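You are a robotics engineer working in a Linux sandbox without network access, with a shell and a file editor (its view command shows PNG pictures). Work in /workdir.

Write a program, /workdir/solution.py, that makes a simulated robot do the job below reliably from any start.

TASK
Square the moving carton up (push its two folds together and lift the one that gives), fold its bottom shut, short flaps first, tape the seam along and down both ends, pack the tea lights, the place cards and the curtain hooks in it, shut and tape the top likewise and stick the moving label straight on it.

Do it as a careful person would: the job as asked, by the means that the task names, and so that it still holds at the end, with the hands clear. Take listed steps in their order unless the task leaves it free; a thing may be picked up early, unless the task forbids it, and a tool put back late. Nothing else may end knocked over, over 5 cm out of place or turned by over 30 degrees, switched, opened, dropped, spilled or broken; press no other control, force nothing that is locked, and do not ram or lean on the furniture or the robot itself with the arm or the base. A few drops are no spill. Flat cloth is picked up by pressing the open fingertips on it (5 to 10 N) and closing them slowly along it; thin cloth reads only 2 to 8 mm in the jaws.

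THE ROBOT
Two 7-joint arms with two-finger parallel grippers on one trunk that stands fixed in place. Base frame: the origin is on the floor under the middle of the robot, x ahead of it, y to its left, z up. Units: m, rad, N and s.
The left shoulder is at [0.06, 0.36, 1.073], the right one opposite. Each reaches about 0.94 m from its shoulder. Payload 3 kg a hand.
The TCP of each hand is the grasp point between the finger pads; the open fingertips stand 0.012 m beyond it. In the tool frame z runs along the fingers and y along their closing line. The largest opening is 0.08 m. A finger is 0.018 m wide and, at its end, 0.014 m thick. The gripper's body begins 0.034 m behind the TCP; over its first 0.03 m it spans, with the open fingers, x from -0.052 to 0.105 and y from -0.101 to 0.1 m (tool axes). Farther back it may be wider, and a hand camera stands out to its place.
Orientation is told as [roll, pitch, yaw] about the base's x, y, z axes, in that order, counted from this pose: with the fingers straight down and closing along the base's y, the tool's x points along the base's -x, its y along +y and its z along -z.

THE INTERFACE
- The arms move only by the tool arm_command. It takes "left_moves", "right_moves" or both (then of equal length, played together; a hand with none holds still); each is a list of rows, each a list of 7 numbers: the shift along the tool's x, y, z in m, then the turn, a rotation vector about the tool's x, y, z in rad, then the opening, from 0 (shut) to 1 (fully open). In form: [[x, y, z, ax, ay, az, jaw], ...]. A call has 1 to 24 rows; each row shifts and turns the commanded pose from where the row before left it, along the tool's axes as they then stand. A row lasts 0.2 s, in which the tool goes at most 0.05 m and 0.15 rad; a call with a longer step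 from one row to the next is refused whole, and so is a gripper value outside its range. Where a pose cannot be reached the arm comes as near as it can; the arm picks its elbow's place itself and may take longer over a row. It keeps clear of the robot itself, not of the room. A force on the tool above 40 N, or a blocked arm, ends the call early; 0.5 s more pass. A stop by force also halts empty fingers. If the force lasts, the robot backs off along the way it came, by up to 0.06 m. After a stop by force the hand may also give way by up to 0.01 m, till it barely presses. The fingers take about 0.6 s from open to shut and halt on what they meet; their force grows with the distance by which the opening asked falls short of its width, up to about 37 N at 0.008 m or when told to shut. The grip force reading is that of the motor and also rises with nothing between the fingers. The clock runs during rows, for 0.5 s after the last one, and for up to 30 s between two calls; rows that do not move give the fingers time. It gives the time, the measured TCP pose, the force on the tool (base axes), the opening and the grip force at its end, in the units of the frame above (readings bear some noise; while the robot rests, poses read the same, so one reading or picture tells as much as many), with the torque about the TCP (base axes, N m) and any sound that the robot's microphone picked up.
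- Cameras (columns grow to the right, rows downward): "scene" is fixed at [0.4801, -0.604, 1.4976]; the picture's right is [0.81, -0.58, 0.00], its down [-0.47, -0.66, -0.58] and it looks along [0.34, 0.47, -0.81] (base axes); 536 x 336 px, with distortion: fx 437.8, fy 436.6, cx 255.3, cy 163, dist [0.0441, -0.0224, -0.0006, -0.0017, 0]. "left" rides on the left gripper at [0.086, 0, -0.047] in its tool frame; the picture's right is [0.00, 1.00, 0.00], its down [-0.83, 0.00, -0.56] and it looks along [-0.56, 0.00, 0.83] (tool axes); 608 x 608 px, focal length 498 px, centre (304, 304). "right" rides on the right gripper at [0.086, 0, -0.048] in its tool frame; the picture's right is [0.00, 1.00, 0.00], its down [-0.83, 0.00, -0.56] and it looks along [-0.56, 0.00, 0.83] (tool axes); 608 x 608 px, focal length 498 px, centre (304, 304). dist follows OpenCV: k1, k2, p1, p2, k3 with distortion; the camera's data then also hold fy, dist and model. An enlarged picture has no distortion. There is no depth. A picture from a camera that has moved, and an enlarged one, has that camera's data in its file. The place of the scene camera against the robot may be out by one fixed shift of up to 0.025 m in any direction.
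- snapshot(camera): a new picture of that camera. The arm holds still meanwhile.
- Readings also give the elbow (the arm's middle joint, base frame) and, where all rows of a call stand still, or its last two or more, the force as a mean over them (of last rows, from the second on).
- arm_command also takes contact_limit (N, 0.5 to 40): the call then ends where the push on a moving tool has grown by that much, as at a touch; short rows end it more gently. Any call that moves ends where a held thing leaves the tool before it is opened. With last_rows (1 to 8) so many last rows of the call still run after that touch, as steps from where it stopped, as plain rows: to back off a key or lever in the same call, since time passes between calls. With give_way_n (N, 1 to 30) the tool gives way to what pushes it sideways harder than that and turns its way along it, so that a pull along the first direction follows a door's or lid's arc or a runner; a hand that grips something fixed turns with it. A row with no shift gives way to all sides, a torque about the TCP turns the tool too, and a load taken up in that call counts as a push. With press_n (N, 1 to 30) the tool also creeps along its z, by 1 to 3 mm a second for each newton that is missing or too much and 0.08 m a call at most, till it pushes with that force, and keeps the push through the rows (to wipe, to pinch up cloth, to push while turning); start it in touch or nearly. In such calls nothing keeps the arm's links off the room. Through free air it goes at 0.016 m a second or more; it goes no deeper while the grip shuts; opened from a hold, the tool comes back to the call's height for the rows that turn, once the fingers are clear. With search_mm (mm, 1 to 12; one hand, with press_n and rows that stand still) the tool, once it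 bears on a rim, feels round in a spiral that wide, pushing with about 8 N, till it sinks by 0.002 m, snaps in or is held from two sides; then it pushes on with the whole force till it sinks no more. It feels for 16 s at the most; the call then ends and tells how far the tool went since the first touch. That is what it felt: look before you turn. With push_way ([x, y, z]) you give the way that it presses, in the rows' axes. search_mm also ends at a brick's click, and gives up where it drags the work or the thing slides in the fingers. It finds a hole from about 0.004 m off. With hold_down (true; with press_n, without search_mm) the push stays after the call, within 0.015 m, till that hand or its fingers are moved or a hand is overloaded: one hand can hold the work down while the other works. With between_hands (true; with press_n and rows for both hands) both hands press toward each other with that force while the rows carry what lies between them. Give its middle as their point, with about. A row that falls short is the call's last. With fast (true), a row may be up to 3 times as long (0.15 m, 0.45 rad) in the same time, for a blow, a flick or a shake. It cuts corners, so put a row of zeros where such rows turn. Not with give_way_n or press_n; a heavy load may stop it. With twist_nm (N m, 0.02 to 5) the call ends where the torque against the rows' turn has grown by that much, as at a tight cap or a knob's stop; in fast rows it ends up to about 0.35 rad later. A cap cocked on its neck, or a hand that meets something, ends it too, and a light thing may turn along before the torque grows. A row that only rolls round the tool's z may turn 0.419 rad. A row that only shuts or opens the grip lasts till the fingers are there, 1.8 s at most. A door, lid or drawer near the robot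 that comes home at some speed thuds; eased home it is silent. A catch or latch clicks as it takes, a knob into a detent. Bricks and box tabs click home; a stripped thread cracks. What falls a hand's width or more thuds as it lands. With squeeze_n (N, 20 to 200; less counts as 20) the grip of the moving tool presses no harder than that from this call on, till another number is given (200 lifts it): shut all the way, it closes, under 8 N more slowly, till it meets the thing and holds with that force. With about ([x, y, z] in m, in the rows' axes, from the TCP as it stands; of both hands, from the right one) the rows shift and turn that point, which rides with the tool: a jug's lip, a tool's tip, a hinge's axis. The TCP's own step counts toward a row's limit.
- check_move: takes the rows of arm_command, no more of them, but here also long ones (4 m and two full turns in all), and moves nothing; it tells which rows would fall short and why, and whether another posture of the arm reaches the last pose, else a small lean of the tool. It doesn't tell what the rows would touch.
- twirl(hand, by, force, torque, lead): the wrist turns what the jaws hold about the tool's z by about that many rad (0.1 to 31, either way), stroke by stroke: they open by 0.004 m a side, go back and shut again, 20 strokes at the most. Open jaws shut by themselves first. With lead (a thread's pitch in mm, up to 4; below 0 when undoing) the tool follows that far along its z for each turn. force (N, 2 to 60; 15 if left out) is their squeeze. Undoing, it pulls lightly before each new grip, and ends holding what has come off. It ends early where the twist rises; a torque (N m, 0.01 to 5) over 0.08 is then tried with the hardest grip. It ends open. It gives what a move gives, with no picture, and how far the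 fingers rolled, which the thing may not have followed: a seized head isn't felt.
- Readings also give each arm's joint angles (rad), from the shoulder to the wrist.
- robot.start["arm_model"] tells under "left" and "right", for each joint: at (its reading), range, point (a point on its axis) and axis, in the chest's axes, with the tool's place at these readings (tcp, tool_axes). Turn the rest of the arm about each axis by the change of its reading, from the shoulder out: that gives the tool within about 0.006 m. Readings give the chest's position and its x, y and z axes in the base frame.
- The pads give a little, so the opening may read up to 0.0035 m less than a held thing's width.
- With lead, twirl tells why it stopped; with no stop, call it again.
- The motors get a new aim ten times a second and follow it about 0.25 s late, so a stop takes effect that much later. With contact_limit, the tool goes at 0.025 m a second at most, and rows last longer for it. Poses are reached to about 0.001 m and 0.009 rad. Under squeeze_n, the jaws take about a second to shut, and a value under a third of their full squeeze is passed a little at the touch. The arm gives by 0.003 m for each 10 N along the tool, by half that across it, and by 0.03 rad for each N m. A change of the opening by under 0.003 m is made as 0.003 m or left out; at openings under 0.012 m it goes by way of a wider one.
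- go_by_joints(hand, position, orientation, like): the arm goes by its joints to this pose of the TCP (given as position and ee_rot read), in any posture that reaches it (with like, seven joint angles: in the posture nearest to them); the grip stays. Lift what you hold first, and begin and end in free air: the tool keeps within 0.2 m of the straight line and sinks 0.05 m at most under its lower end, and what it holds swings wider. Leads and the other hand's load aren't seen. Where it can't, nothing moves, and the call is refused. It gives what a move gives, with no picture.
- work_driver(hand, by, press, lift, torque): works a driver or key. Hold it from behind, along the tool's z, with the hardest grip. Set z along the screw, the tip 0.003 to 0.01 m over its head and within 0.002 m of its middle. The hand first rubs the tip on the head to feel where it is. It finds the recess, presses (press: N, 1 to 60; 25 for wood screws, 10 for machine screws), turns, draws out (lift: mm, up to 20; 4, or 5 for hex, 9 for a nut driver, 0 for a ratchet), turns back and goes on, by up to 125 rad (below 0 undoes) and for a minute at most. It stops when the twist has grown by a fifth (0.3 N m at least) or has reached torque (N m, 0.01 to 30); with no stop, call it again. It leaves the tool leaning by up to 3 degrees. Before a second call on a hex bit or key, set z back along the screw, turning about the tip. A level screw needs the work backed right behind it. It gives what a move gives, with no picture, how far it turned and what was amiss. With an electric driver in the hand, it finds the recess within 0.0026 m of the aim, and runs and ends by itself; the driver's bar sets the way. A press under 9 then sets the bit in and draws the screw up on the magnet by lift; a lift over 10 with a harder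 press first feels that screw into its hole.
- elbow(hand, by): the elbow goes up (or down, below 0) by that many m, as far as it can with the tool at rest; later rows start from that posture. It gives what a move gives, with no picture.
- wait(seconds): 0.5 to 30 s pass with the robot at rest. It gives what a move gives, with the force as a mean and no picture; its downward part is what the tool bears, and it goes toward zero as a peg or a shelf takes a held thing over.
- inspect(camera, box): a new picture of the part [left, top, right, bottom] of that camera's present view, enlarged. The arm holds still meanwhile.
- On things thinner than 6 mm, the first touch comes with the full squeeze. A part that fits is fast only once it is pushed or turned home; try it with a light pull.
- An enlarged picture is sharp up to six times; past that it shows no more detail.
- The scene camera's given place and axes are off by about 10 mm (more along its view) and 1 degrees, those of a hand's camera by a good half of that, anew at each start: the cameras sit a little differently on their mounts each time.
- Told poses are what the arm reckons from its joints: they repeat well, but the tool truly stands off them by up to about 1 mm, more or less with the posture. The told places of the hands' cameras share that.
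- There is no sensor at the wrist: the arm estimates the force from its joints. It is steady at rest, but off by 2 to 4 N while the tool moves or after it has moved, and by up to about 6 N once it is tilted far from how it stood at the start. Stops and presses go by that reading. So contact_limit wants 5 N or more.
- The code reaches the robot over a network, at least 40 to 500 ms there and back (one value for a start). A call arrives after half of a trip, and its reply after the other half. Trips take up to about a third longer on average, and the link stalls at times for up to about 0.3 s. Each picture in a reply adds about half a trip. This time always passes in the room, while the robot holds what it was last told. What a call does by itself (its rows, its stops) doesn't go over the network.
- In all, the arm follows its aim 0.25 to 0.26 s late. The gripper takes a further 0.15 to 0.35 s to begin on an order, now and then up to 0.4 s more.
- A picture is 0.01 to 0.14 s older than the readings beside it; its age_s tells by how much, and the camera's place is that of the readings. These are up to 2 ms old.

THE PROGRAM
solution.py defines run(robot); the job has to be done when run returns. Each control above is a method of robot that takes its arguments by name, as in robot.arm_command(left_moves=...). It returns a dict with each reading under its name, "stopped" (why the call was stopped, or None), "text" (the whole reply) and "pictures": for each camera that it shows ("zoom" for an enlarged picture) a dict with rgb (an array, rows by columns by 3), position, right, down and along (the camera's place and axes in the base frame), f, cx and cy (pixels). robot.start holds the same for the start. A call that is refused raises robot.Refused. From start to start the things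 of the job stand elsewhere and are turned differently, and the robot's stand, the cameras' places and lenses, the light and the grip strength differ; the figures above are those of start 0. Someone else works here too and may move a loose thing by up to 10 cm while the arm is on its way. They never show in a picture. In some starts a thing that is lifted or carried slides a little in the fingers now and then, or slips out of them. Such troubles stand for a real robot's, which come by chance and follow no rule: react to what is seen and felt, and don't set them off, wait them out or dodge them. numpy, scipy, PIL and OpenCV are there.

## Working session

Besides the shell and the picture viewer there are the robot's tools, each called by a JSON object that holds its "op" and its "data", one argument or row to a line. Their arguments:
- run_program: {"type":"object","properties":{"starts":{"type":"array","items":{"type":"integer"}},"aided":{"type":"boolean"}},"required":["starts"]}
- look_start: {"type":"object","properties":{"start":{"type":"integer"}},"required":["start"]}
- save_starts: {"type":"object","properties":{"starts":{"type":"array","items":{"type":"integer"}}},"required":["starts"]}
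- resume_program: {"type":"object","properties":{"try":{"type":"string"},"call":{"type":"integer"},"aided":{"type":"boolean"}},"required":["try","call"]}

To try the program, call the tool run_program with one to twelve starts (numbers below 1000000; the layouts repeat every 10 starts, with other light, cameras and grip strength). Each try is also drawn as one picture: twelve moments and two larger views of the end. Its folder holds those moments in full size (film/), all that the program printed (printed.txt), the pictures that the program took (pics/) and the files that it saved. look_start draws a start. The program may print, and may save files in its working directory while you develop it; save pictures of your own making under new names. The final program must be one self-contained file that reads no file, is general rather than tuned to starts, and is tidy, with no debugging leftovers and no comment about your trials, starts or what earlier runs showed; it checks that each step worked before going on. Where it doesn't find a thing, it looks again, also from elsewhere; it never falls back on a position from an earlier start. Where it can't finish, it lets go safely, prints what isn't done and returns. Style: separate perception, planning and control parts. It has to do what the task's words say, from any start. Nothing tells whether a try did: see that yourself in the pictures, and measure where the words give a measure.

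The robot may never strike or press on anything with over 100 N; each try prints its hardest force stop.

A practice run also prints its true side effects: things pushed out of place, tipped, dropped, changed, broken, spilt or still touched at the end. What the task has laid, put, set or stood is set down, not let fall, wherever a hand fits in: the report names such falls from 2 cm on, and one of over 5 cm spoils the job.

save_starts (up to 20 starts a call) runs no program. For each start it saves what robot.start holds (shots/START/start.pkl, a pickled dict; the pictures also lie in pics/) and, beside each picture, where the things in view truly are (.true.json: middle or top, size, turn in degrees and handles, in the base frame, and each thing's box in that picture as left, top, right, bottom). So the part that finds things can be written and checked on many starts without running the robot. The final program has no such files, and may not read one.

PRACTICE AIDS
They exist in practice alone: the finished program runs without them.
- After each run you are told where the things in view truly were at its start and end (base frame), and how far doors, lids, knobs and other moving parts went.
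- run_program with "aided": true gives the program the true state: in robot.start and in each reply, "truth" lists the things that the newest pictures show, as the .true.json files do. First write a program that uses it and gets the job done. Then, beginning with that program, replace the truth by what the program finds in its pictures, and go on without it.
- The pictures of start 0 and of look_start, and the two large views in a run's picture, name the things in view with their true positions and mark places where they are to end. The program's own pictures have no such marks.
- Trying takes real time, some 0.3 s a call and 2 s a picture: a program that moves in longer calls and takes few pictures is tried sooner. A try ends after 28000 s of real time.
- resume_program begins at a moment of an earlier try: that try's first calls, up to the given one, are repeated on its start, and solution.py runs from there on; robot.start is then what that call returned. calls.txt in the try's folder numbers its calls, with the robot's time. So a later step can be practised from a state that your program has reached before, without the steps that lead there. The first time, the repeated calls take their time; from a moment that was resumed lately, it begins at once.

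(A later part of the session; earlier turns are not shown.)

```bash
cd /workdir && cat dev/src/2_planning.py
```

```text
# ---------------------------------------------------------------------------
# Planning
# ---------------------------------------------------------------------------

GUN_GRIP = shift(*GRIP_SPOT) @ rx(12) @ pointing(-Z, -Y)
TABLE_BOX = box_from(np.eye(4), (0, 2), (-1, 1), (0, TABLE))


def down(camera_side):
    """The tool with its fingertips at the origin, pointing down."""
    return pointing(-Z, camera_side) @ shift(z=-TIP)


def fingertips(face, x, y, height, lean=0.0, camera_side=Y):
    """The fingertips at a point over a face, the wrist leaning toward the face's +y."""
    return face @ shift(x, y, height) @ rx(-lean) @ down(camera_side)


def raised(pose, height):
    return shift(z=height) @ pose


def viewpoint(target, azimuth, pitch, distance):
    """The tool pose from which the hand's camera looks at a target."""
    camera = frame(target) @ rz(azimuth) @ ry(pitch) @ shift(-distance) @ ry(90) @ rz(90)
    return camera @ inv(CAMERA)


def reach_margin(hand, pose):
    """By how much the arm could stretch further at a pose."""
    wrist = apply(pose, (0, 0, -0.21)) - SHOULDER[hand]
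    along = wrist @ pose[:3, 2]
    return 0.719 - np.hypot(along, norm(wrist - along * pose[:3, 2]) - 0.088)


def vantage(hand, target, azimuth, pitch):
    """A viewpoint on the hand's own side, drawn back as far as the arm needs."""
    poses = [viewpoint(target, -azimuth * SIDE[hand], pitch, distance) for distance in span(0.5, 0.7, 0.02)]
    return max(poses, key=lambda pose: min(reach_margin(hand, pose), 0.04))


def wrist_angle(hand, pose):
    """About where the last joint stands for a hand that points down."""
    back = SHOULDER[hand] - place(pose)
    return (heading(pose) - np.degrees(np.arctan2(back[1], back[0])) + 225) % 360 - 225


def wrist_can_turn(hand, pose):
    return -195 < wrist_angle(hand, pose) < 108


def turning_way(hand, start, goal):
    """Waypoints for a hand that points down, turning the way that its last joint allows."""
    turn = wrap(heading(goal) - heading(start))
    turn += 360 * round((wrist_angle(hand, goal) - wrist_angle(hand, start) - turn) / 360)
    unturned = goal.copy()
    unturned[:3, :3] = rz(-turn)[:3, :3] @ goal[:3, :3]
    way = [between(start, unturned, share) for share in (1 / 3, 2 / 3)]
    return [frame(place(pose), rz(turn * share)[:3, :3] @ pose[:3, :3]) for pose, share in zip(way, (1 / 3, 2 / 3))] + [goal]


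def skin(boxes, step=0.012):
    """Points on the surfaces of boxes."""
    points = []
    for box in boxes:
        half = np.array(box.size) / 2
        grid = np.stack(np.meshgrid(*(span(-h, h, step) for h in half)), axis=-1).reshape(-1, 3)
        points.append(apply(box.pose, grid[(np.abs(grid) > half - 1e-6).any(axis=1)]))
    return np.vstack(points)


def clearance(points, obstacles):
    middle = points.mean(axis=0)
    radius = norm(points - middle, axis=1).max()
    near = [box for box in obstacles if box.distance(middle) < radius + 0.05]
    return min([0.05] + [box.distance(points).min() for box in near])


def best_of(candidates, cost, margins):
    """The candidate whose cost plus shortfall of margins is least; margins come cheapest first."""
    best, least = None, np.inf
    for candidate in sorted(candidates, key=cost):
        total = cost(candidate)
        if total >= least:
            break
        for margin in margins(candidate):
            total += 1000 * min(margin, 0) ** 2 - min(margin, 0)
            if total >= least:
                break
        else:
            best, least = candidate, total
    return best


HAND = skin(hand_boxes(np.eye(4), 0.048))
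SHEET = skin([box_from(np.eye(4), (-STANDING, STANDING), (-FLAT_WIDTH / 2, FLAT_WIDTH / 2), (0.004, 0.004))])
FOOTPRINT = skin([box_from(np.eye(4), (-0.185, 0.185), (-0.085, 0.085), (0.004, 0.004)),
                  box_from(np.eye(4), (-0.15, 0.15), (-0.14, 0.14), (0.004, 0.004))], 0.02)


# -- squaring up

SQUEEZED, PINCHED, FIRM, RELEASED = 0.364, 0.347, 0.009, 0.273
OVERFOLD, ROLLING_HEIGHT = 135, 0.245

# Arguments of rocking_grip: the folds are pushed well past square, since the carton springs back.
OPENING_STATIONS = ((45, 0, 9, 15, 0.012), (50, 0.5, 15, 25, 0.01), (55, 1, 28, 35, 0.009),
                    (66, 1, 40, 45, 0.008, -0.008), (85, 1, 50, 50, 0.003, -0.02), (95, 1, 60, 60, 0.002, -0.02),
                    (105, 1, 88, 88, 0.002, -0.02, 0.004), (105, 1, 88, 88, 0.002, -0.02, 0.009),
                    (120, 1, 88, 88, 0.002, -0.02, 0.009), (OVERFOLD, 1, 88, 88, 0, -0.02, 0.009),
                    (OVERFOLD, 1, 88, 88, FIRM, -0.02, 0.009))


def fold_grip(middle, length, rise, left_lean, right_lean, roll=0.0):
    """Both hands, each with an edge of its fingertips on one of the carton's two folds."""
    half = np.array([0, cos(rise), -sin(rise)]) * length / 2
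    return {'left': middle @ ry(roll) @ frame(half) @ rx(-left_lean) @ down(Y) @ shift(FINGER),
            'right': middle @ frame(-half) @ ry(0.69 * roll) @ rx(right_lean) @ down(Y) @ shift(-FINGER)}


def flat_grip(flat, width, lift=0.0, height=0.0):
    """The hands at the folds of the flat carton, the right one lifted."""
    left, right = 0.0036 + height, 0.0078 + height + lift
    rise = np.degrees(np.arctan2(right - left, width))
    return fold_grip(flat @ shift(z=(left + right) / 2), np.hypot(width, right - left), rise, 9, 12)


def diagonal(corner):
    """The distance between the two folds at this angle between the walls."""
    return np.hypot(LENGTH + WIDTH * cos(corner), WIDTH * sin(corner))


def rocking_grip(flat, corner, share, left_lean, right_lean, squeeze, aside=0.0, height=0.0):
    """The hands at the folds of the opening carton, which rocks over its lowest corner.

    The share tells how far the line between the folds has come level.
    """
    foot = np.array([0, PINCHED / 2 - LENGTH + aside, 0.0036 + 0.002 * share + height])
    tilt = share * np.degrees(np.arcsin(WIDTH * sin(corner) / diagonal(corner)))
    left = foot + LENGTH * np.array([0, cos(tilt), sin(tilt)])
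    right = foot + WIDTH * np.array([0, -cos(corner - tilt), sin(corner - tilt)])
    rise = np.degrees(np.arcsin((right[2] - left[2]) / diagonal(corner)))
    return fold_grip(flat @ frame((left + right) / 2), diagonal(corner) - squeeze, rise, left_lean, right_lean)


def level_grip(spot, height, length, roll=90):
    """Both hands level at the folds; at a roll of 90 degrees the carton stands on its flaps."""
    return fold_grip(spot @ shift(z=height), length, 0, 88, 88, roll)


def flat_margins(flat, scene):
    """How well the hands can open the flat carton where it lies, the gun being out of the way."""
    obstacles = scene.obstacles(without='gun')
    grips = [flat_grip(flat, width) for width in (FLAT_WIDTH + 0.011, PINCHED)]
    inside = flat[0, 3] - scene.table_edge
    yield min(inside - 0.035, 0.15 * (inside - 0.06))
    yield from (0.1 * (grips[0][side][0, 3] - scene.table_edge - 0.05) for side in HANDS)
    yield from (reach_margin(side, grips[1][side]) - 0.018 for side in HANDS)
    yield reach_margin('right', rocking_grip(flat, *OPENING_STATIONS[6])['right']) - 0.012
    yield clearance(apply(flat, SHEET), obstacles) - 0.012
    yield from (clearance(apply(grip[side], HAND), obstacles) - 0.016 for grip in grips for side in HANDS)


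def plan_flat_place(flat, scene):
    """Where near its present place the flat carton can be opened; it turns only as it travels."""
    def moved(change):
        return shift(*change[:2]) @ flat @ rz(change[2])

    changes = [change for change in itertools.product(span(-0.18, 0.06, 0.01), span(-0.1, 0.14, 0.01), span(-25, 25, 5))
               if 0.003 * abs(change[2]) <= np.hypot(*change[:2])]
    return moved(best_of(changes, lambda change: 0.03 * np.hypot(*change[:2]) + 2e-4 * abs(change[2]),
                         lambda change: flat_margins(moved(change), scene)))


def plan_standing_spot(work, scene):
    """Where the carton is set down with both hands level at its folds."""
    obstacles = scene.obstacles(without='gun')

    def spot(change):
        return shift(*change[:2]) @ frame(place(work)) @ rz(change[2])

    def margins(change):
        grips = [level_grip(spot(change), STANDING, length) for length in (diagonal(OVERFOLD), RELEASED + 0.01)]
        yield spot(change)[0, 3] - scene.table_edge - 0.07
        yield from (reach_margin(side, grip[side]) - 0.015 for side in HANDS for grip in grips)
        yield clearance(apply(spot(change), FOOTPRINT), obstacles) - 0.015
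        yield from (clearance(apply(grip[side], HAND), obstacles) - 0.025 for side in HANDS for grip in grips)

    changes = itertools.product(span(-0.04, 0.04, 0.02), span(-0.16, 0.1, 0.01), span(-10, 20, 5))
    return spot(best_of(changes, lambda c: 0.02 * np.hypot(*c[:2]) + 1e-4 * abs(c[2]), margins))


def plan_gun_place(scene, flats, spot, work):
    """Where the gun leaves room for the carton and for the right hand beside it."""
    grips = [flat_grip(flats[-1], FLAT_WIDTH + 0.02), level_grip(spot, STANDING, RELEASED + 0.01),
             *(wall_grip(work, roll, 0, 0.03, True) for roll in (90, 135, 180))]
    points = np.vstack([apply(spot, FOOTPRINT), *(apply(flat, SHEET) for flat in flats),
                        *(apply(grip['right'], HAND) for grip in grips)])

    def margins(change):
        gun = shift(*change) @ scene.gun
        yield apply(gun, (*ROLL_CENTRE, 0))[0] - scene.table_edge - 0.12
        yield from (reach_margin('right', raised(gun @ GUN_GRIP, height)) - 0.025 for height in (0, 0.2))
        yield clearance(points, gun_boxes(gun)) - 0.018

    changes = itertools.product(span(-0.06, 0, 0.02), span(-0.18, 0, 0.01))
    return shift(*best_of(changes, lambda change: 0.02 * np.hypot(*change), margins)) @ scene.gun


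# -- flaps

def crease_path(carton, flap):
    """Shut fingertips that ride on a short flap's free edge and fold it in; they also pin the carton."""
    hinge = carton.wall(flap)[0] @ shift(z=SHORT_HINGE)
    axes = frame(axes=carton.pose[:3, :3]) @ rx(25) @ down(Y)

    def at(angle, radius=FLAP - 0.0045):
        return frame(apply(hinge, (0, radius * sin(angle), radius * cos(angle) + 0.004 * sin(angle) + 0.004))) @ axes

    arc = [at(angle) for angle in span(carton.upper[flap], 100, 5)]
    above = raised(arc[0], carton.face[2, 3] + 0.15 - arc[0][2, 3])
    return [above, raised(arc[0], 0.012)], arc


def short_flap_hold(face, height=-0.001):
    """The open right hand on the free edges of both short flaps."""
    return fingertips(face, 0, -0.004, height, -27)


def long_flap_push(face, hand, angle):
    """A nearly level hand on the outside of the long flap on its side."""
    radius = np.interp(angle, (0, 45, 60, 75), (0.074, 0.055, 0.052, 0.048))
    across = WIDTH / 2 + 0.001 - radius * sin(angle) + 0.002 * cos(angle)
    height = 0.002 + radius * cos(angle) + 0.010 * sin(angle)
    return fingertips(face, 0, SIDE[hand] * across, height, SIDE[hand] * np.interp(angle, (60, 88), (80, 70)))


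def long_flap_press(face, angle, off=0.0):
    """The left hand's fingertips flat on the outside of the left long flap."""
    lean = max(90 - angle, 15)
    off += PLY / 2 + FINGER * sin(lean + angle - 90)
    return fingertips(face, -0.045, WIDTH / 2 - 0.062 * sin(angle) + off * cos(angle),
                      LONG_HINGE - FACE + 0.062 * cos(angle) + off * sin(angle), lean)


def beside_long_flap(face, hand):
    """The way of a hand from above to the outside of its long flap."""
    upright = long_flap_push(face, hand, 0)
    return [shift(0, SIDE[hand] * 0.05, 0.12) @ upright, shift(y=SIDE[hand] * 0.05) @ upright]


def long_flap_hold(face, angle, extra=0.0):
    """The left hand and its jaw across the seam at the near end, a finger on each long flap."""
    pose = face @ shift(-0.075, 0, 0.008 + 0.067 * cos(angle) + extra) @ ry(-25) @ down(-X)
    return pose, min(1.0, (WIDTH + 0.002 - 0.134 * sin(angle)) / OPENING)


def side_hold(face, height):
    """The left hand on the left long flap, beside the path of the tape gun."""
    return fingertips(face, -0.02, 0.06, height + 0.003, 20)


def splay_grip(face, across, height):
    return {hand: fingertips(face, -0.015, SIDE[hand] * across, height, SIDE[hand] * 20, SIDE[hand] * Y)
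            for hand in HANDS}


# -- taping

def gun_at(face, x, height, slant):
    """The gun over the seam, its roller at (x, height), the handle slanting up toward the robot."""
    return face @ shift(x, 0, height) @ ry(slant) @ frame(axes=np.column_stack([-Z, X, -Y]))


END = (LENGTH + PLY) / 2 + ROLLER_RADIUS
TOP = CLOSED - FACE + ROLLER_RADIUS
LEG = -0.05
UPRIGHT, LOW = 87.5, 25.5

# Stations of the roller: x, height and slant. Where they lie in the carton, the give of arm and grip presses the tape on.
TAPE_APPROACH = (END + 0.012, 0.04, UPRIGHT), (END + 0.008, LEG, UPRIGHT)
TAPE_START = END - 0.013, LEG, UPRIGHT
TAPE_FAR_END = (END - 0.016, LEG / 2, UPRIGHT), (END - 0.018, 0, UPRIGHT)
TAPE_FAR_EDGE = (END - 0.022, TOP - 0.005, UPRIGHT), (END - 0.04, TOP - 0.005, UPRIGHT)
TAPE_REST = 0.045, TOP, UPRIGHT
TAPE_SEAM = (0.02, TOP, 80), (-0.02, TOP, 60), (-0.07, TOP, 35), (-0.1, TOP, LOW)
TAPE_NEAR_EDGE = (-END - 0.005, TOP, LOW), (-END - 0.005, -0.008, LOW)
TAPE_PARTING = (-END - 0.012, LEG, 35), (-END - 0.028, LEG + 0.01, 40), (-END - 0.028, 0.08, 40)


# -- turning over

def rolled(ground, roll, clear=0.0):
    """The carton rolled away from the robot over a place; at roll 0 its open flaps are down."""
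    height = (LENGTH + PLY) / 2 * sin(roll) + max(STANDING * cos(roll), -CLOSED * cos(roll))
    return ground @ shift(z=height + clear) @ ry(roll)


def wall_grip(ground, roll, clear, gap, second=False):
    """Both hands level against the long walls, for the first or the second quarter turn."""
    spot = apply(rolled(ground, roll, clear), (-0.05, 0, -0.036 if second else 0.022))
    spin = roll - (180 if second else 45)
    lean = 13 * cos(spin)
    across = (WIDTH + PLY) / 2 + gap + FINGER * abs(sin(lean))
    return {hand: frame(spot, ground[:3, :3]) @ ry(spin) @ shift(y=side * across) @ rx(side * lean)
            @ pointing(-side * Y, Z) @ shift(z=-TIP) for hand, side in SIDE.items()}


# -- packing and labelling

PACK_LEAN, PACK_DEPTH = 15, 0.014
LABEL_LAYING = (0.006, 0.085), (-0.02, 0.064), (-0.033, 0.032), (-0.038, 0.02)


def in_carton(face, x, height, tilt=0.0, y=0.0):
    """The right hand inside the carton, the fingertips this far over its floor."""
    return face @ shift(x, y, height - FACE - SHORT_HINGE + PLY / 2) @ ry(tilt) @ rx(PACK_LEAN) @ down(Y)


def stow_path(carton, size, under=None):
    """The way of a held pack into the carton: to the near end, or onto a pile of some height in the middle."""
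    rest = size[2] - PACK_DEPTH
    if under is None:
        stations = [(0, 0.093, 0), (-0.02, 0.063, 15), (-0.045, 0.048, 32), (-0.047, rest + 0.008, 32)]
    else:
        stations = [(0.002, 0.1, 0), (0.002, under + rest, 0)]
    hand, walls = skin(hand_boxes(np.eye(4), 0.06)), carton.boxes()[:8]
    y = max(span(-0.02, 0.01, 0.002),
            key=lambda y: min(0.008, clearance(apply(in_carton(carton.face, *stations[-1], y), hand), walls[2:4] + walls[6:]))
            - 0.01 * abs(y))
    return [in_carton(carton.face, *station, y) for station in [(0, 0.22, 0), *stations]]


def pack_grasp(pack, turn, lean, tilt=0.0, offset=0.0):
    """A grasp across a pack's width, the wrist leaning away from the camera."""
    top = pack.pose @ rz(turn) @ shift(offset, 0, pack.size[2] / 2 - PACK_DEPTH)
    return top @ rx(tilt) @ ry(-lean) @ down(X)


def plan_grasp(hand, pack, obstacles, leans, tilts=(0,)):
    """The plainest grasp of a pack that the arm reaches and that touches nothing else, or None."""
    points = skin(hand_boxes(np.eye(4), pack.size[1] + 0.02))

    def margins(choice):
        pose = pack_grasp(pack, *choice)
        yield 0 if wrist_can_turn(hand, pose) else -1
        yield min(reach_margin(hand, pose), reach_margin(hand, raised(pose, 0.18))) - 0.015
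        for height in span(0, 0.12, 0.03):
            yield clearance(apply(raised(pose, height), points), obstacles + [TABLE_BOX]) - 0.008

    def cost(choice):
        turn, lean, tilt, offset = choice
        return 1e-6 * abs(wrap(heading(pack.pose) + turn - 90)) + 2e-5 * abs(lean) + 1e-4 * abs(tilt) + 0.03 * abs(offset)

    choices = itertools.product((0, 180), leans, tilts, (0, -0.012, 0.012))
    choice = best_of(choices, cost, margins)
    return pack_grasp(pack, *choice) if min(margins(choice)) > -0.005 else None


def plan_relay(hand, pack, grasp, board, obstacles):
    """A free place on the board where a pack can be put so that the right hand gets at it."""
    held = inv(pack.pose) @ grasp
    points = skin(hand_boxes(np.eye(4), pack.size[1] + 0.02))

    def placed(spot):
        pose = board.pose @ shift(spot[0], spot[1], (BOARD_SIZE[2] + pack.size[2]) / 2) @ rz(spot[2])
        return Box(pose, pack.size)

    def margins(spot):
        box = placed(spot)
        grasps = (hand, box.pose @ held), ('right', pack_grasp(box, 0 if spot[2] > 0 else 180, PACK_LEAN))
        yield from (0 if wrist_can_turn(*grasp) else -1 for grasp in grasps)
        yield from (reach_margin(side, raised(pose, height)) - 0.022 for side, pose in grasps for height in (0, 0.18))
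        yield clearance(skin([box]), obstacles) - 0.015
        for (_, pose), height in itertools.product(grasps, span(0, 0.12, 0.04)):
            yield clearance(apply(raised(pose, height), points), obstacles) - 0.014

    spots = itertools.product(span(-0.145, -0.025, 0.01), span(-0.095, 0.045, 0.01), (90, -90, 60, -120))
    return placed(best_of(spots, lambda spot: 0.005 * (spot[0] + spot[1] + 1) + 2e-4 * (abs(spot[2]) != 90), margins))


def label_grip(surface, x, height, lean=40):
    """The left hand at the near end of a label, one finger over it and one under it."""
    return surface @ shift(x, 0, height) @ ry(-lean) @ down(Y)


def label_dab(surface, x, height):
    """The right hand's fingertips across a label."""
    return surface @ shift(x, 0, height + 0.003) @ rz(15) @ ry(17) @ down(X)


def plan_work_place(scene):
    """The place on the table where both arms can do every step on the carton."""
    obstacles, hand = scene.obstacles(without='gun'), skin(hand_boxes(np.eye(4), 0.04))
    body = skin([box_from(np.eye(4), (-0.13, 0.13), (-0.085, 0.085), (0.0, 0.05))], 0.02)
    bottom, top = (shift(z=height + FACE) for height in (STANDING, CLOSED))
    grips = [wall_grip(np.eye(4), roll, 0, 0.012, second) for roll, second in
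             ((0, False), (90, False), (90, True), (135, True), (180, True))]
    poses = {'left': [long_flap_hold(top, 90)[0], side_hold(top, 0), long_flap_press(top, 90), splay_grip(top, 0.055, 0.06)['left'],
                      label_grip(top @ shift(y=0.04), 0.006, 0.09), *(grip['left'] for grip in grips)],
             'right': [gun_at(top, END + 0.012, LEG, UPRIGHT) @ GUN_GRIP, in_carton(top, -0.047, 0.037, 32),
                       gun_at(bottom, END + 0.012, 0.04, UPRIGHT) @ GUN_GRIP]}

    def ground(spot):
        return shift(*spot[:2], TABLE) @ rz(spot[2])

    def margins(spot):
        yield spot[0] - 0.085 - scene.table_edge
        reaches = [reach_margin(side, ground(spot) @ pose) for side in HANDS for pose in poses[side]]
        yield from (min(reach - 0.018, 0.25 * (reach - 0.045)) for reach in reaches)
        yield 2 * (clearance(apply(ground(spot), body), obstacles) - 0.045)
        for grip in grips[2:]:
            yield from (2 * (clearance(apply(ground(spot) @ grip[side], hand), obstacles) - 0.01) for side in HANDS)

    spots = itertools.product(span(0.62, 0.74, 0.01), span(-0.4, -0.1, 0.01), span(-15, 10, 2.5))
    return ground(best_of(spots, lambda spot: 0.01 * np.hypot(spot[0] - 0.67, spot[1] + 0.22) + 2e-5 * abs(spot[2]),
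                          margins))
```

```bash
cd /workdir && cat dev/src/0a_geometry.py dev/src/0b_models.py
```

```text
"""Erect a moving carton, tape its bottom, pack it, tape its top and label it.

Parts: geometry, perception (what is where), planning (hand poses for each
step), control (arm motion) and the job, which looks, acts and checks in turn.
Lengths are in m and angles in degrees; poses are 4 x 4 matrices in the base frame.
"""
import itertools
from contextlib import suppress
from dataclasses import dataclass, replace
from functools import cached_property, lru_cache, partial

import cv2
import numpy as np
from numpy.linalg import inv, norm
from scipy.optimize import least_squares
from scipy.spatial.transform import Rotation


class Trouble(Exception):
    """A step did not go as planned."""


# ---------------------------------------------------------------------------
# Geometry
# ---------------------------------------------------------------------------

X, Y, Z = np.eye(3)
HANDS = ('left', 'right')
SIDE = {'left': 1, 'right': -1}


def sin(degrees):
    return np.sin(np.radians(degrees))


def cos(degrees):
    return np.cos(np.radians(degrees))


def wrap(degrees, period=360):
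    return (degrees + period / 2) % period - period / 2


def unit(vector):
    vector = np.asarray(vector, float)
    return vector / norm(vector, axis=-1, keepdims=True)


def frame(origin=(0, 0, 0), axes=np.eye(3)):
    pose = np.eye(4)
    pose[:3, :3], pose[:3, 3] = axes, origin
    return pose


def shift(x=0.0, y=0.0, z=0.0):
    return frame((x, y, z))


def rx(degrees):
    c, s = cos(degrees), sin(degrees)
    return frame(axes=[[1, 0, 0], [0, c, -s], [0, s, c]])


def ry(degrees):
    c, s = cos(degrees), sin(degrees)
    return frame(axes=[[c, 0, s], [0, 1, 0], [-s, 0, c]])


def rz(degrees):
    c, s = cos(degrees), sin(degrees)
    return frame(axes=[[c, -s, 0], [s, c, 0], [0, 0, 1]])


def nudge(change):
    """The pose for a shift (m) followed by a rotation vector (degrees)."""
    return frame(change[:3], cv2.Rodrigues(np.radians(change[3:6]))[0])


def apply(pose, points):
    points = np.asarray(points, float)
    return (points.reshape(-1, 3) @ pose[:3, :3].T + pose[:3, 3]).reshape(points.shape)


def place(pose):
    return pose[:3, 3].copy()


def heading(pose):
    return np.degrees(np.arctan2(pose[1, 0], pose[0, 0]))


def turn_between(first, second):
    """The rotation vector (rad, in the first pose's axes) that leads to the second."""
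    return Rotation.from_matrix(first[:3, :3].T @ second[:3, :3]).as_rotvec()


def apart(first, second):
    """The distance and the angle between two poses."""
    return norm(place(first) - place(second)), np.degrees(norm(turn_between(first, second)))


def between(first, second, share):
    turn = Rotation.from_rotvec(share * turn_between(first, second)).as_matrix()
    return frame(place(first) + share * (place(second) - place(first)), first[:3, :3] @ turn)


def pointing(along, camera_side):
    """Tool axes with the fingers along one direction and the camera toward the other."""
    z = unit(along)
    x = unit(camera_side - z * np.dot(camera_side, z))
    return frame(axes=np.column_stack([x, np.cross(z, x), z]))


def span(first, last, step):
    """Evenly spaced values from first to last, at most step apart."""
    return np.linspace(first, last, int(np.ceil(abs(last - first) / step - 1e-9)) + 1)


@dataclass
class Box:
    pose: np.ndarray
    size: tuple

    def distance(self, points):
        """How far each point lies outside the box (below 0 inside)."""
        beyond = np.abs(apply(inv(self.pose), points)) - np.array(self.size) / 2
        return norm(np.maximum(beyond, 0), axis=-1) + np.minimum(beyond.max(axis=-1), 0)

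    def corners(self):
        signs = np.array(list(itertools.product((-1, 1), repeat=3)))
        return apply(self.pose, signs * np.array(self.size) / 2)


def box_from(pose, x, y, z):
    """The box that covers these ranges in the axes of a pose."""
    ranges = np.array([x, y, z], float)
    return Box(pose @ frame(ranges.mean(axis=1)), tuple(np.abs(ranges[:, 1] - ranges[:, 0])))


# ---------------------------------------------------------------------------
# What the things and the hands measure
# ---------------------------------------------------------------------------

TABLE = 0.74
BOARD_SIZE = (0.35, 0.26, 0.009)
BOARD_TOP = TABLE + BOARD_SIZE[2]
PACK_SIZES = {'tea lights': (0.082, 0.042, 0.042), 'place cards': (0.095, 0.052, 0.030),
              'curtain hooks': (0.075, 0.045, 0.034)}
PACK_COLOURS = {'tea lights': 'teal', 'place cards': 'white', 'curtain hooks': 'yellow'}
LABEL_SIZE = (0.114, 0.076)
LABEL_HEIGHT = 0.824

# The carton: between the middles of its walls, and from the middle of a wall to its hinges.
LENGTH, WIDTH, FLAP, PLY = 0.223, 0.164, 0.080, 0.0035
LONG_HINGE, SHORT_HINGE, FACE = 0.051, 0.047, 0.049
STANDING, CLOSED = LONG_HINGE + FLAP, LONG_HINGE + PLY / 2
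FLAT_WIDTH = 0.383
FLAPS = NEAR, FAR, LEFT, RIGHT = range(4)

# The tape gun, from the middle of its roller; it lies on its side, the handle toward -y.
ROLLER_RADIUS, ROLL_RADIUS, ROLL_CENTRE = 0.012, 0.0545, (-0.0605, -0.106)
HANDLE = (-0.045, -0.023), (-0.295, -0.166), (-0.017, 0.017)
PLATE = (-0.076, -0.076), (-0.076, -0.182), (-0.019, -0.182), (-0.008, -0.048), (0.003, -0.003), (-0.007, 0.003)
GRIP_SPOT, GUN_HEIGHT = (-0.034, -0.188), TABLE + 0.029

OPENING, TIP, FINGER = 0.08, 0.012, 0.009
SHOULDER = {hand: np.array([0.06, 0.36 * SIDE[hand], 1.073]) for hand in HANDS}
CAMERA = shift(0.086, 0, -0.047) @ ry(-34.26) @ rz(90)


def hand_boxes(pose, gap, fingers=True):
    parts = [((-0.024, 0.024), (-0.101, 0.101), (-0.105, -0.034)),
             ((-0.052, 0.0), (-0.018, 0.018), (-0.080, -0.042)),
             ((0.0, 0.112), (-0.018, 0.018), (-0.080, -0.047)),
             ((-0.047, 0.047), (-0.047, 0.047), (-0.300, -0.105))]
    for side in (1, -1) if fingers else ():
        parts.append(((-FINGER, FINGER), (side * gap / 2, side * (gap / 2 + 0.014)), (-0.008, TIP)))
        parts.append(((-0.011, 0.011), (side * gap / 2, side * (gap / 2 + 0.024)), (-0.034, -0.008)))
    return [box_from(pose, *part) for part in parts]


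def gun_boxes(pose):
    """Boxes that cover the handle, the roll and the head."""
    hub = pose @ shift(*ROLL_CENTRE)
    roll = [box_from(hub @ rz(turn), (-0.052, 0.052), (-0.0215, 0.0215), (-0.029, 0.024))
            for turn in (0, 45, 90, 135)]
    return [box_from(pose, *HANDLE), box_from(pose, (-0.05, 0.012), (-0.06, 0.012), (-0.029, 0.026)),
            Box(hub, (0.028, 0.028, 0.058)), *roll]


def feeder_box(label):
    return box_from(label, (-0.034, 0.086), (-0.060, 0.060), (BOARD_TOP - LABEL_HEIGHT, 0))


def label_box(label):
    return Box(label, (*LABEL_SIZE, 0.0004))


@dataclass(frozen=True)
class Carton:
    """The opened carton: x runs along its seam and z toward the flaps called upper."""

    pose: np.ndarray
    corner: float = 90.0
    upper: tuple = (0.0, 0.0, 0.0, 0.0)
    lower: tuple = (0.0, 0.0, 0.0, 0.0)

    @property
    def face(self):
        """The middle of the plane in which the upper flaps are hinged."""
        return self.pose @ shift(z=FACE)

    @property
    def loose_flaps(self):
        """The upper flaps that are neither pressed flat nor caught under a long one."""
        free = FLAPS if max(self.upper[LEFT:]) < 25 else (LEFT, RIGHT)
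        return [flap for flap in free if self.upper[flap] < 89]

    @property
    def top(self):
        """The middle of the outside of the shut upper flaps."""
        return self.pose @ shift(z=CLOSED)

    def folded(self, angles):
        return replace(self, upper=tuple(angles.get(flap, old) for flap, old in enumerate(self.upper)))

    def wall(self, flap):
        """A wall's middle, with x along it and y inward, and its length."""
        if flap in (NEAR, FAR):
            side = 1 if flap == FAR else -1
            return self.pose @ shift(side * LENGTH / 2) @ rz(self.corner + 90 - 90 * side), WIDTH
        side = 1 if flap == LEFT else -1
        middle = side * WIDTH / 2 * np.array([cos(self.corner), sin(self.corner)])
        return self.pose @ shift(*middle) @ rz(90 + 90 * side), LENGTH

    def flap_box(self, flap, end=1):
        wall, length = self.wall(flap)
        hinge = SHORT_HINGE if flap in (NEAR, FAR) else LONG_HINGE
        angle = (self.upper if end > 0 else self.lower)[flap]
        half = length / 2 - (0.0055 if flap in (NEAR, FAR) else 0.0015)
        return box_from(wall @ shift(z=end * hinge) @ rx(-end * angle),
                        (-half, half), (-PLY / 2, PLY / 2), (0, end * FLAP))

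    def boxes(self):
        walls = []
        for flap in FLAPS:
            wall, length = self.wall(flap)
            height = 2 * (SHORT_HINGE if flap in (NEAR, FAR) else LONG_HINGE)
            walls.append(Box(wall, (length + (-PLY if flap in (NEAR, FAR) else PLY), PLY, height)))
        return walls + [self.flap_box(flap, end) for end in (1, -1) for flap in FLAPS]


@dataclass
class Scene:
    """What lies on the table besides the carton."""

    table_edge: float
    board: Box
    label: np.ndarray
    gun: np.ndarray
    packs: dict

    def obstacles(self, without=None):
        packs = [box for name, box in self.packs.items() if name != without]
        gun = [] if without == 'gun' else gun_boxes(self.gun)
        return [self.board, feeder_box(self.label), label_box(self.label), *gun, *packs]
```

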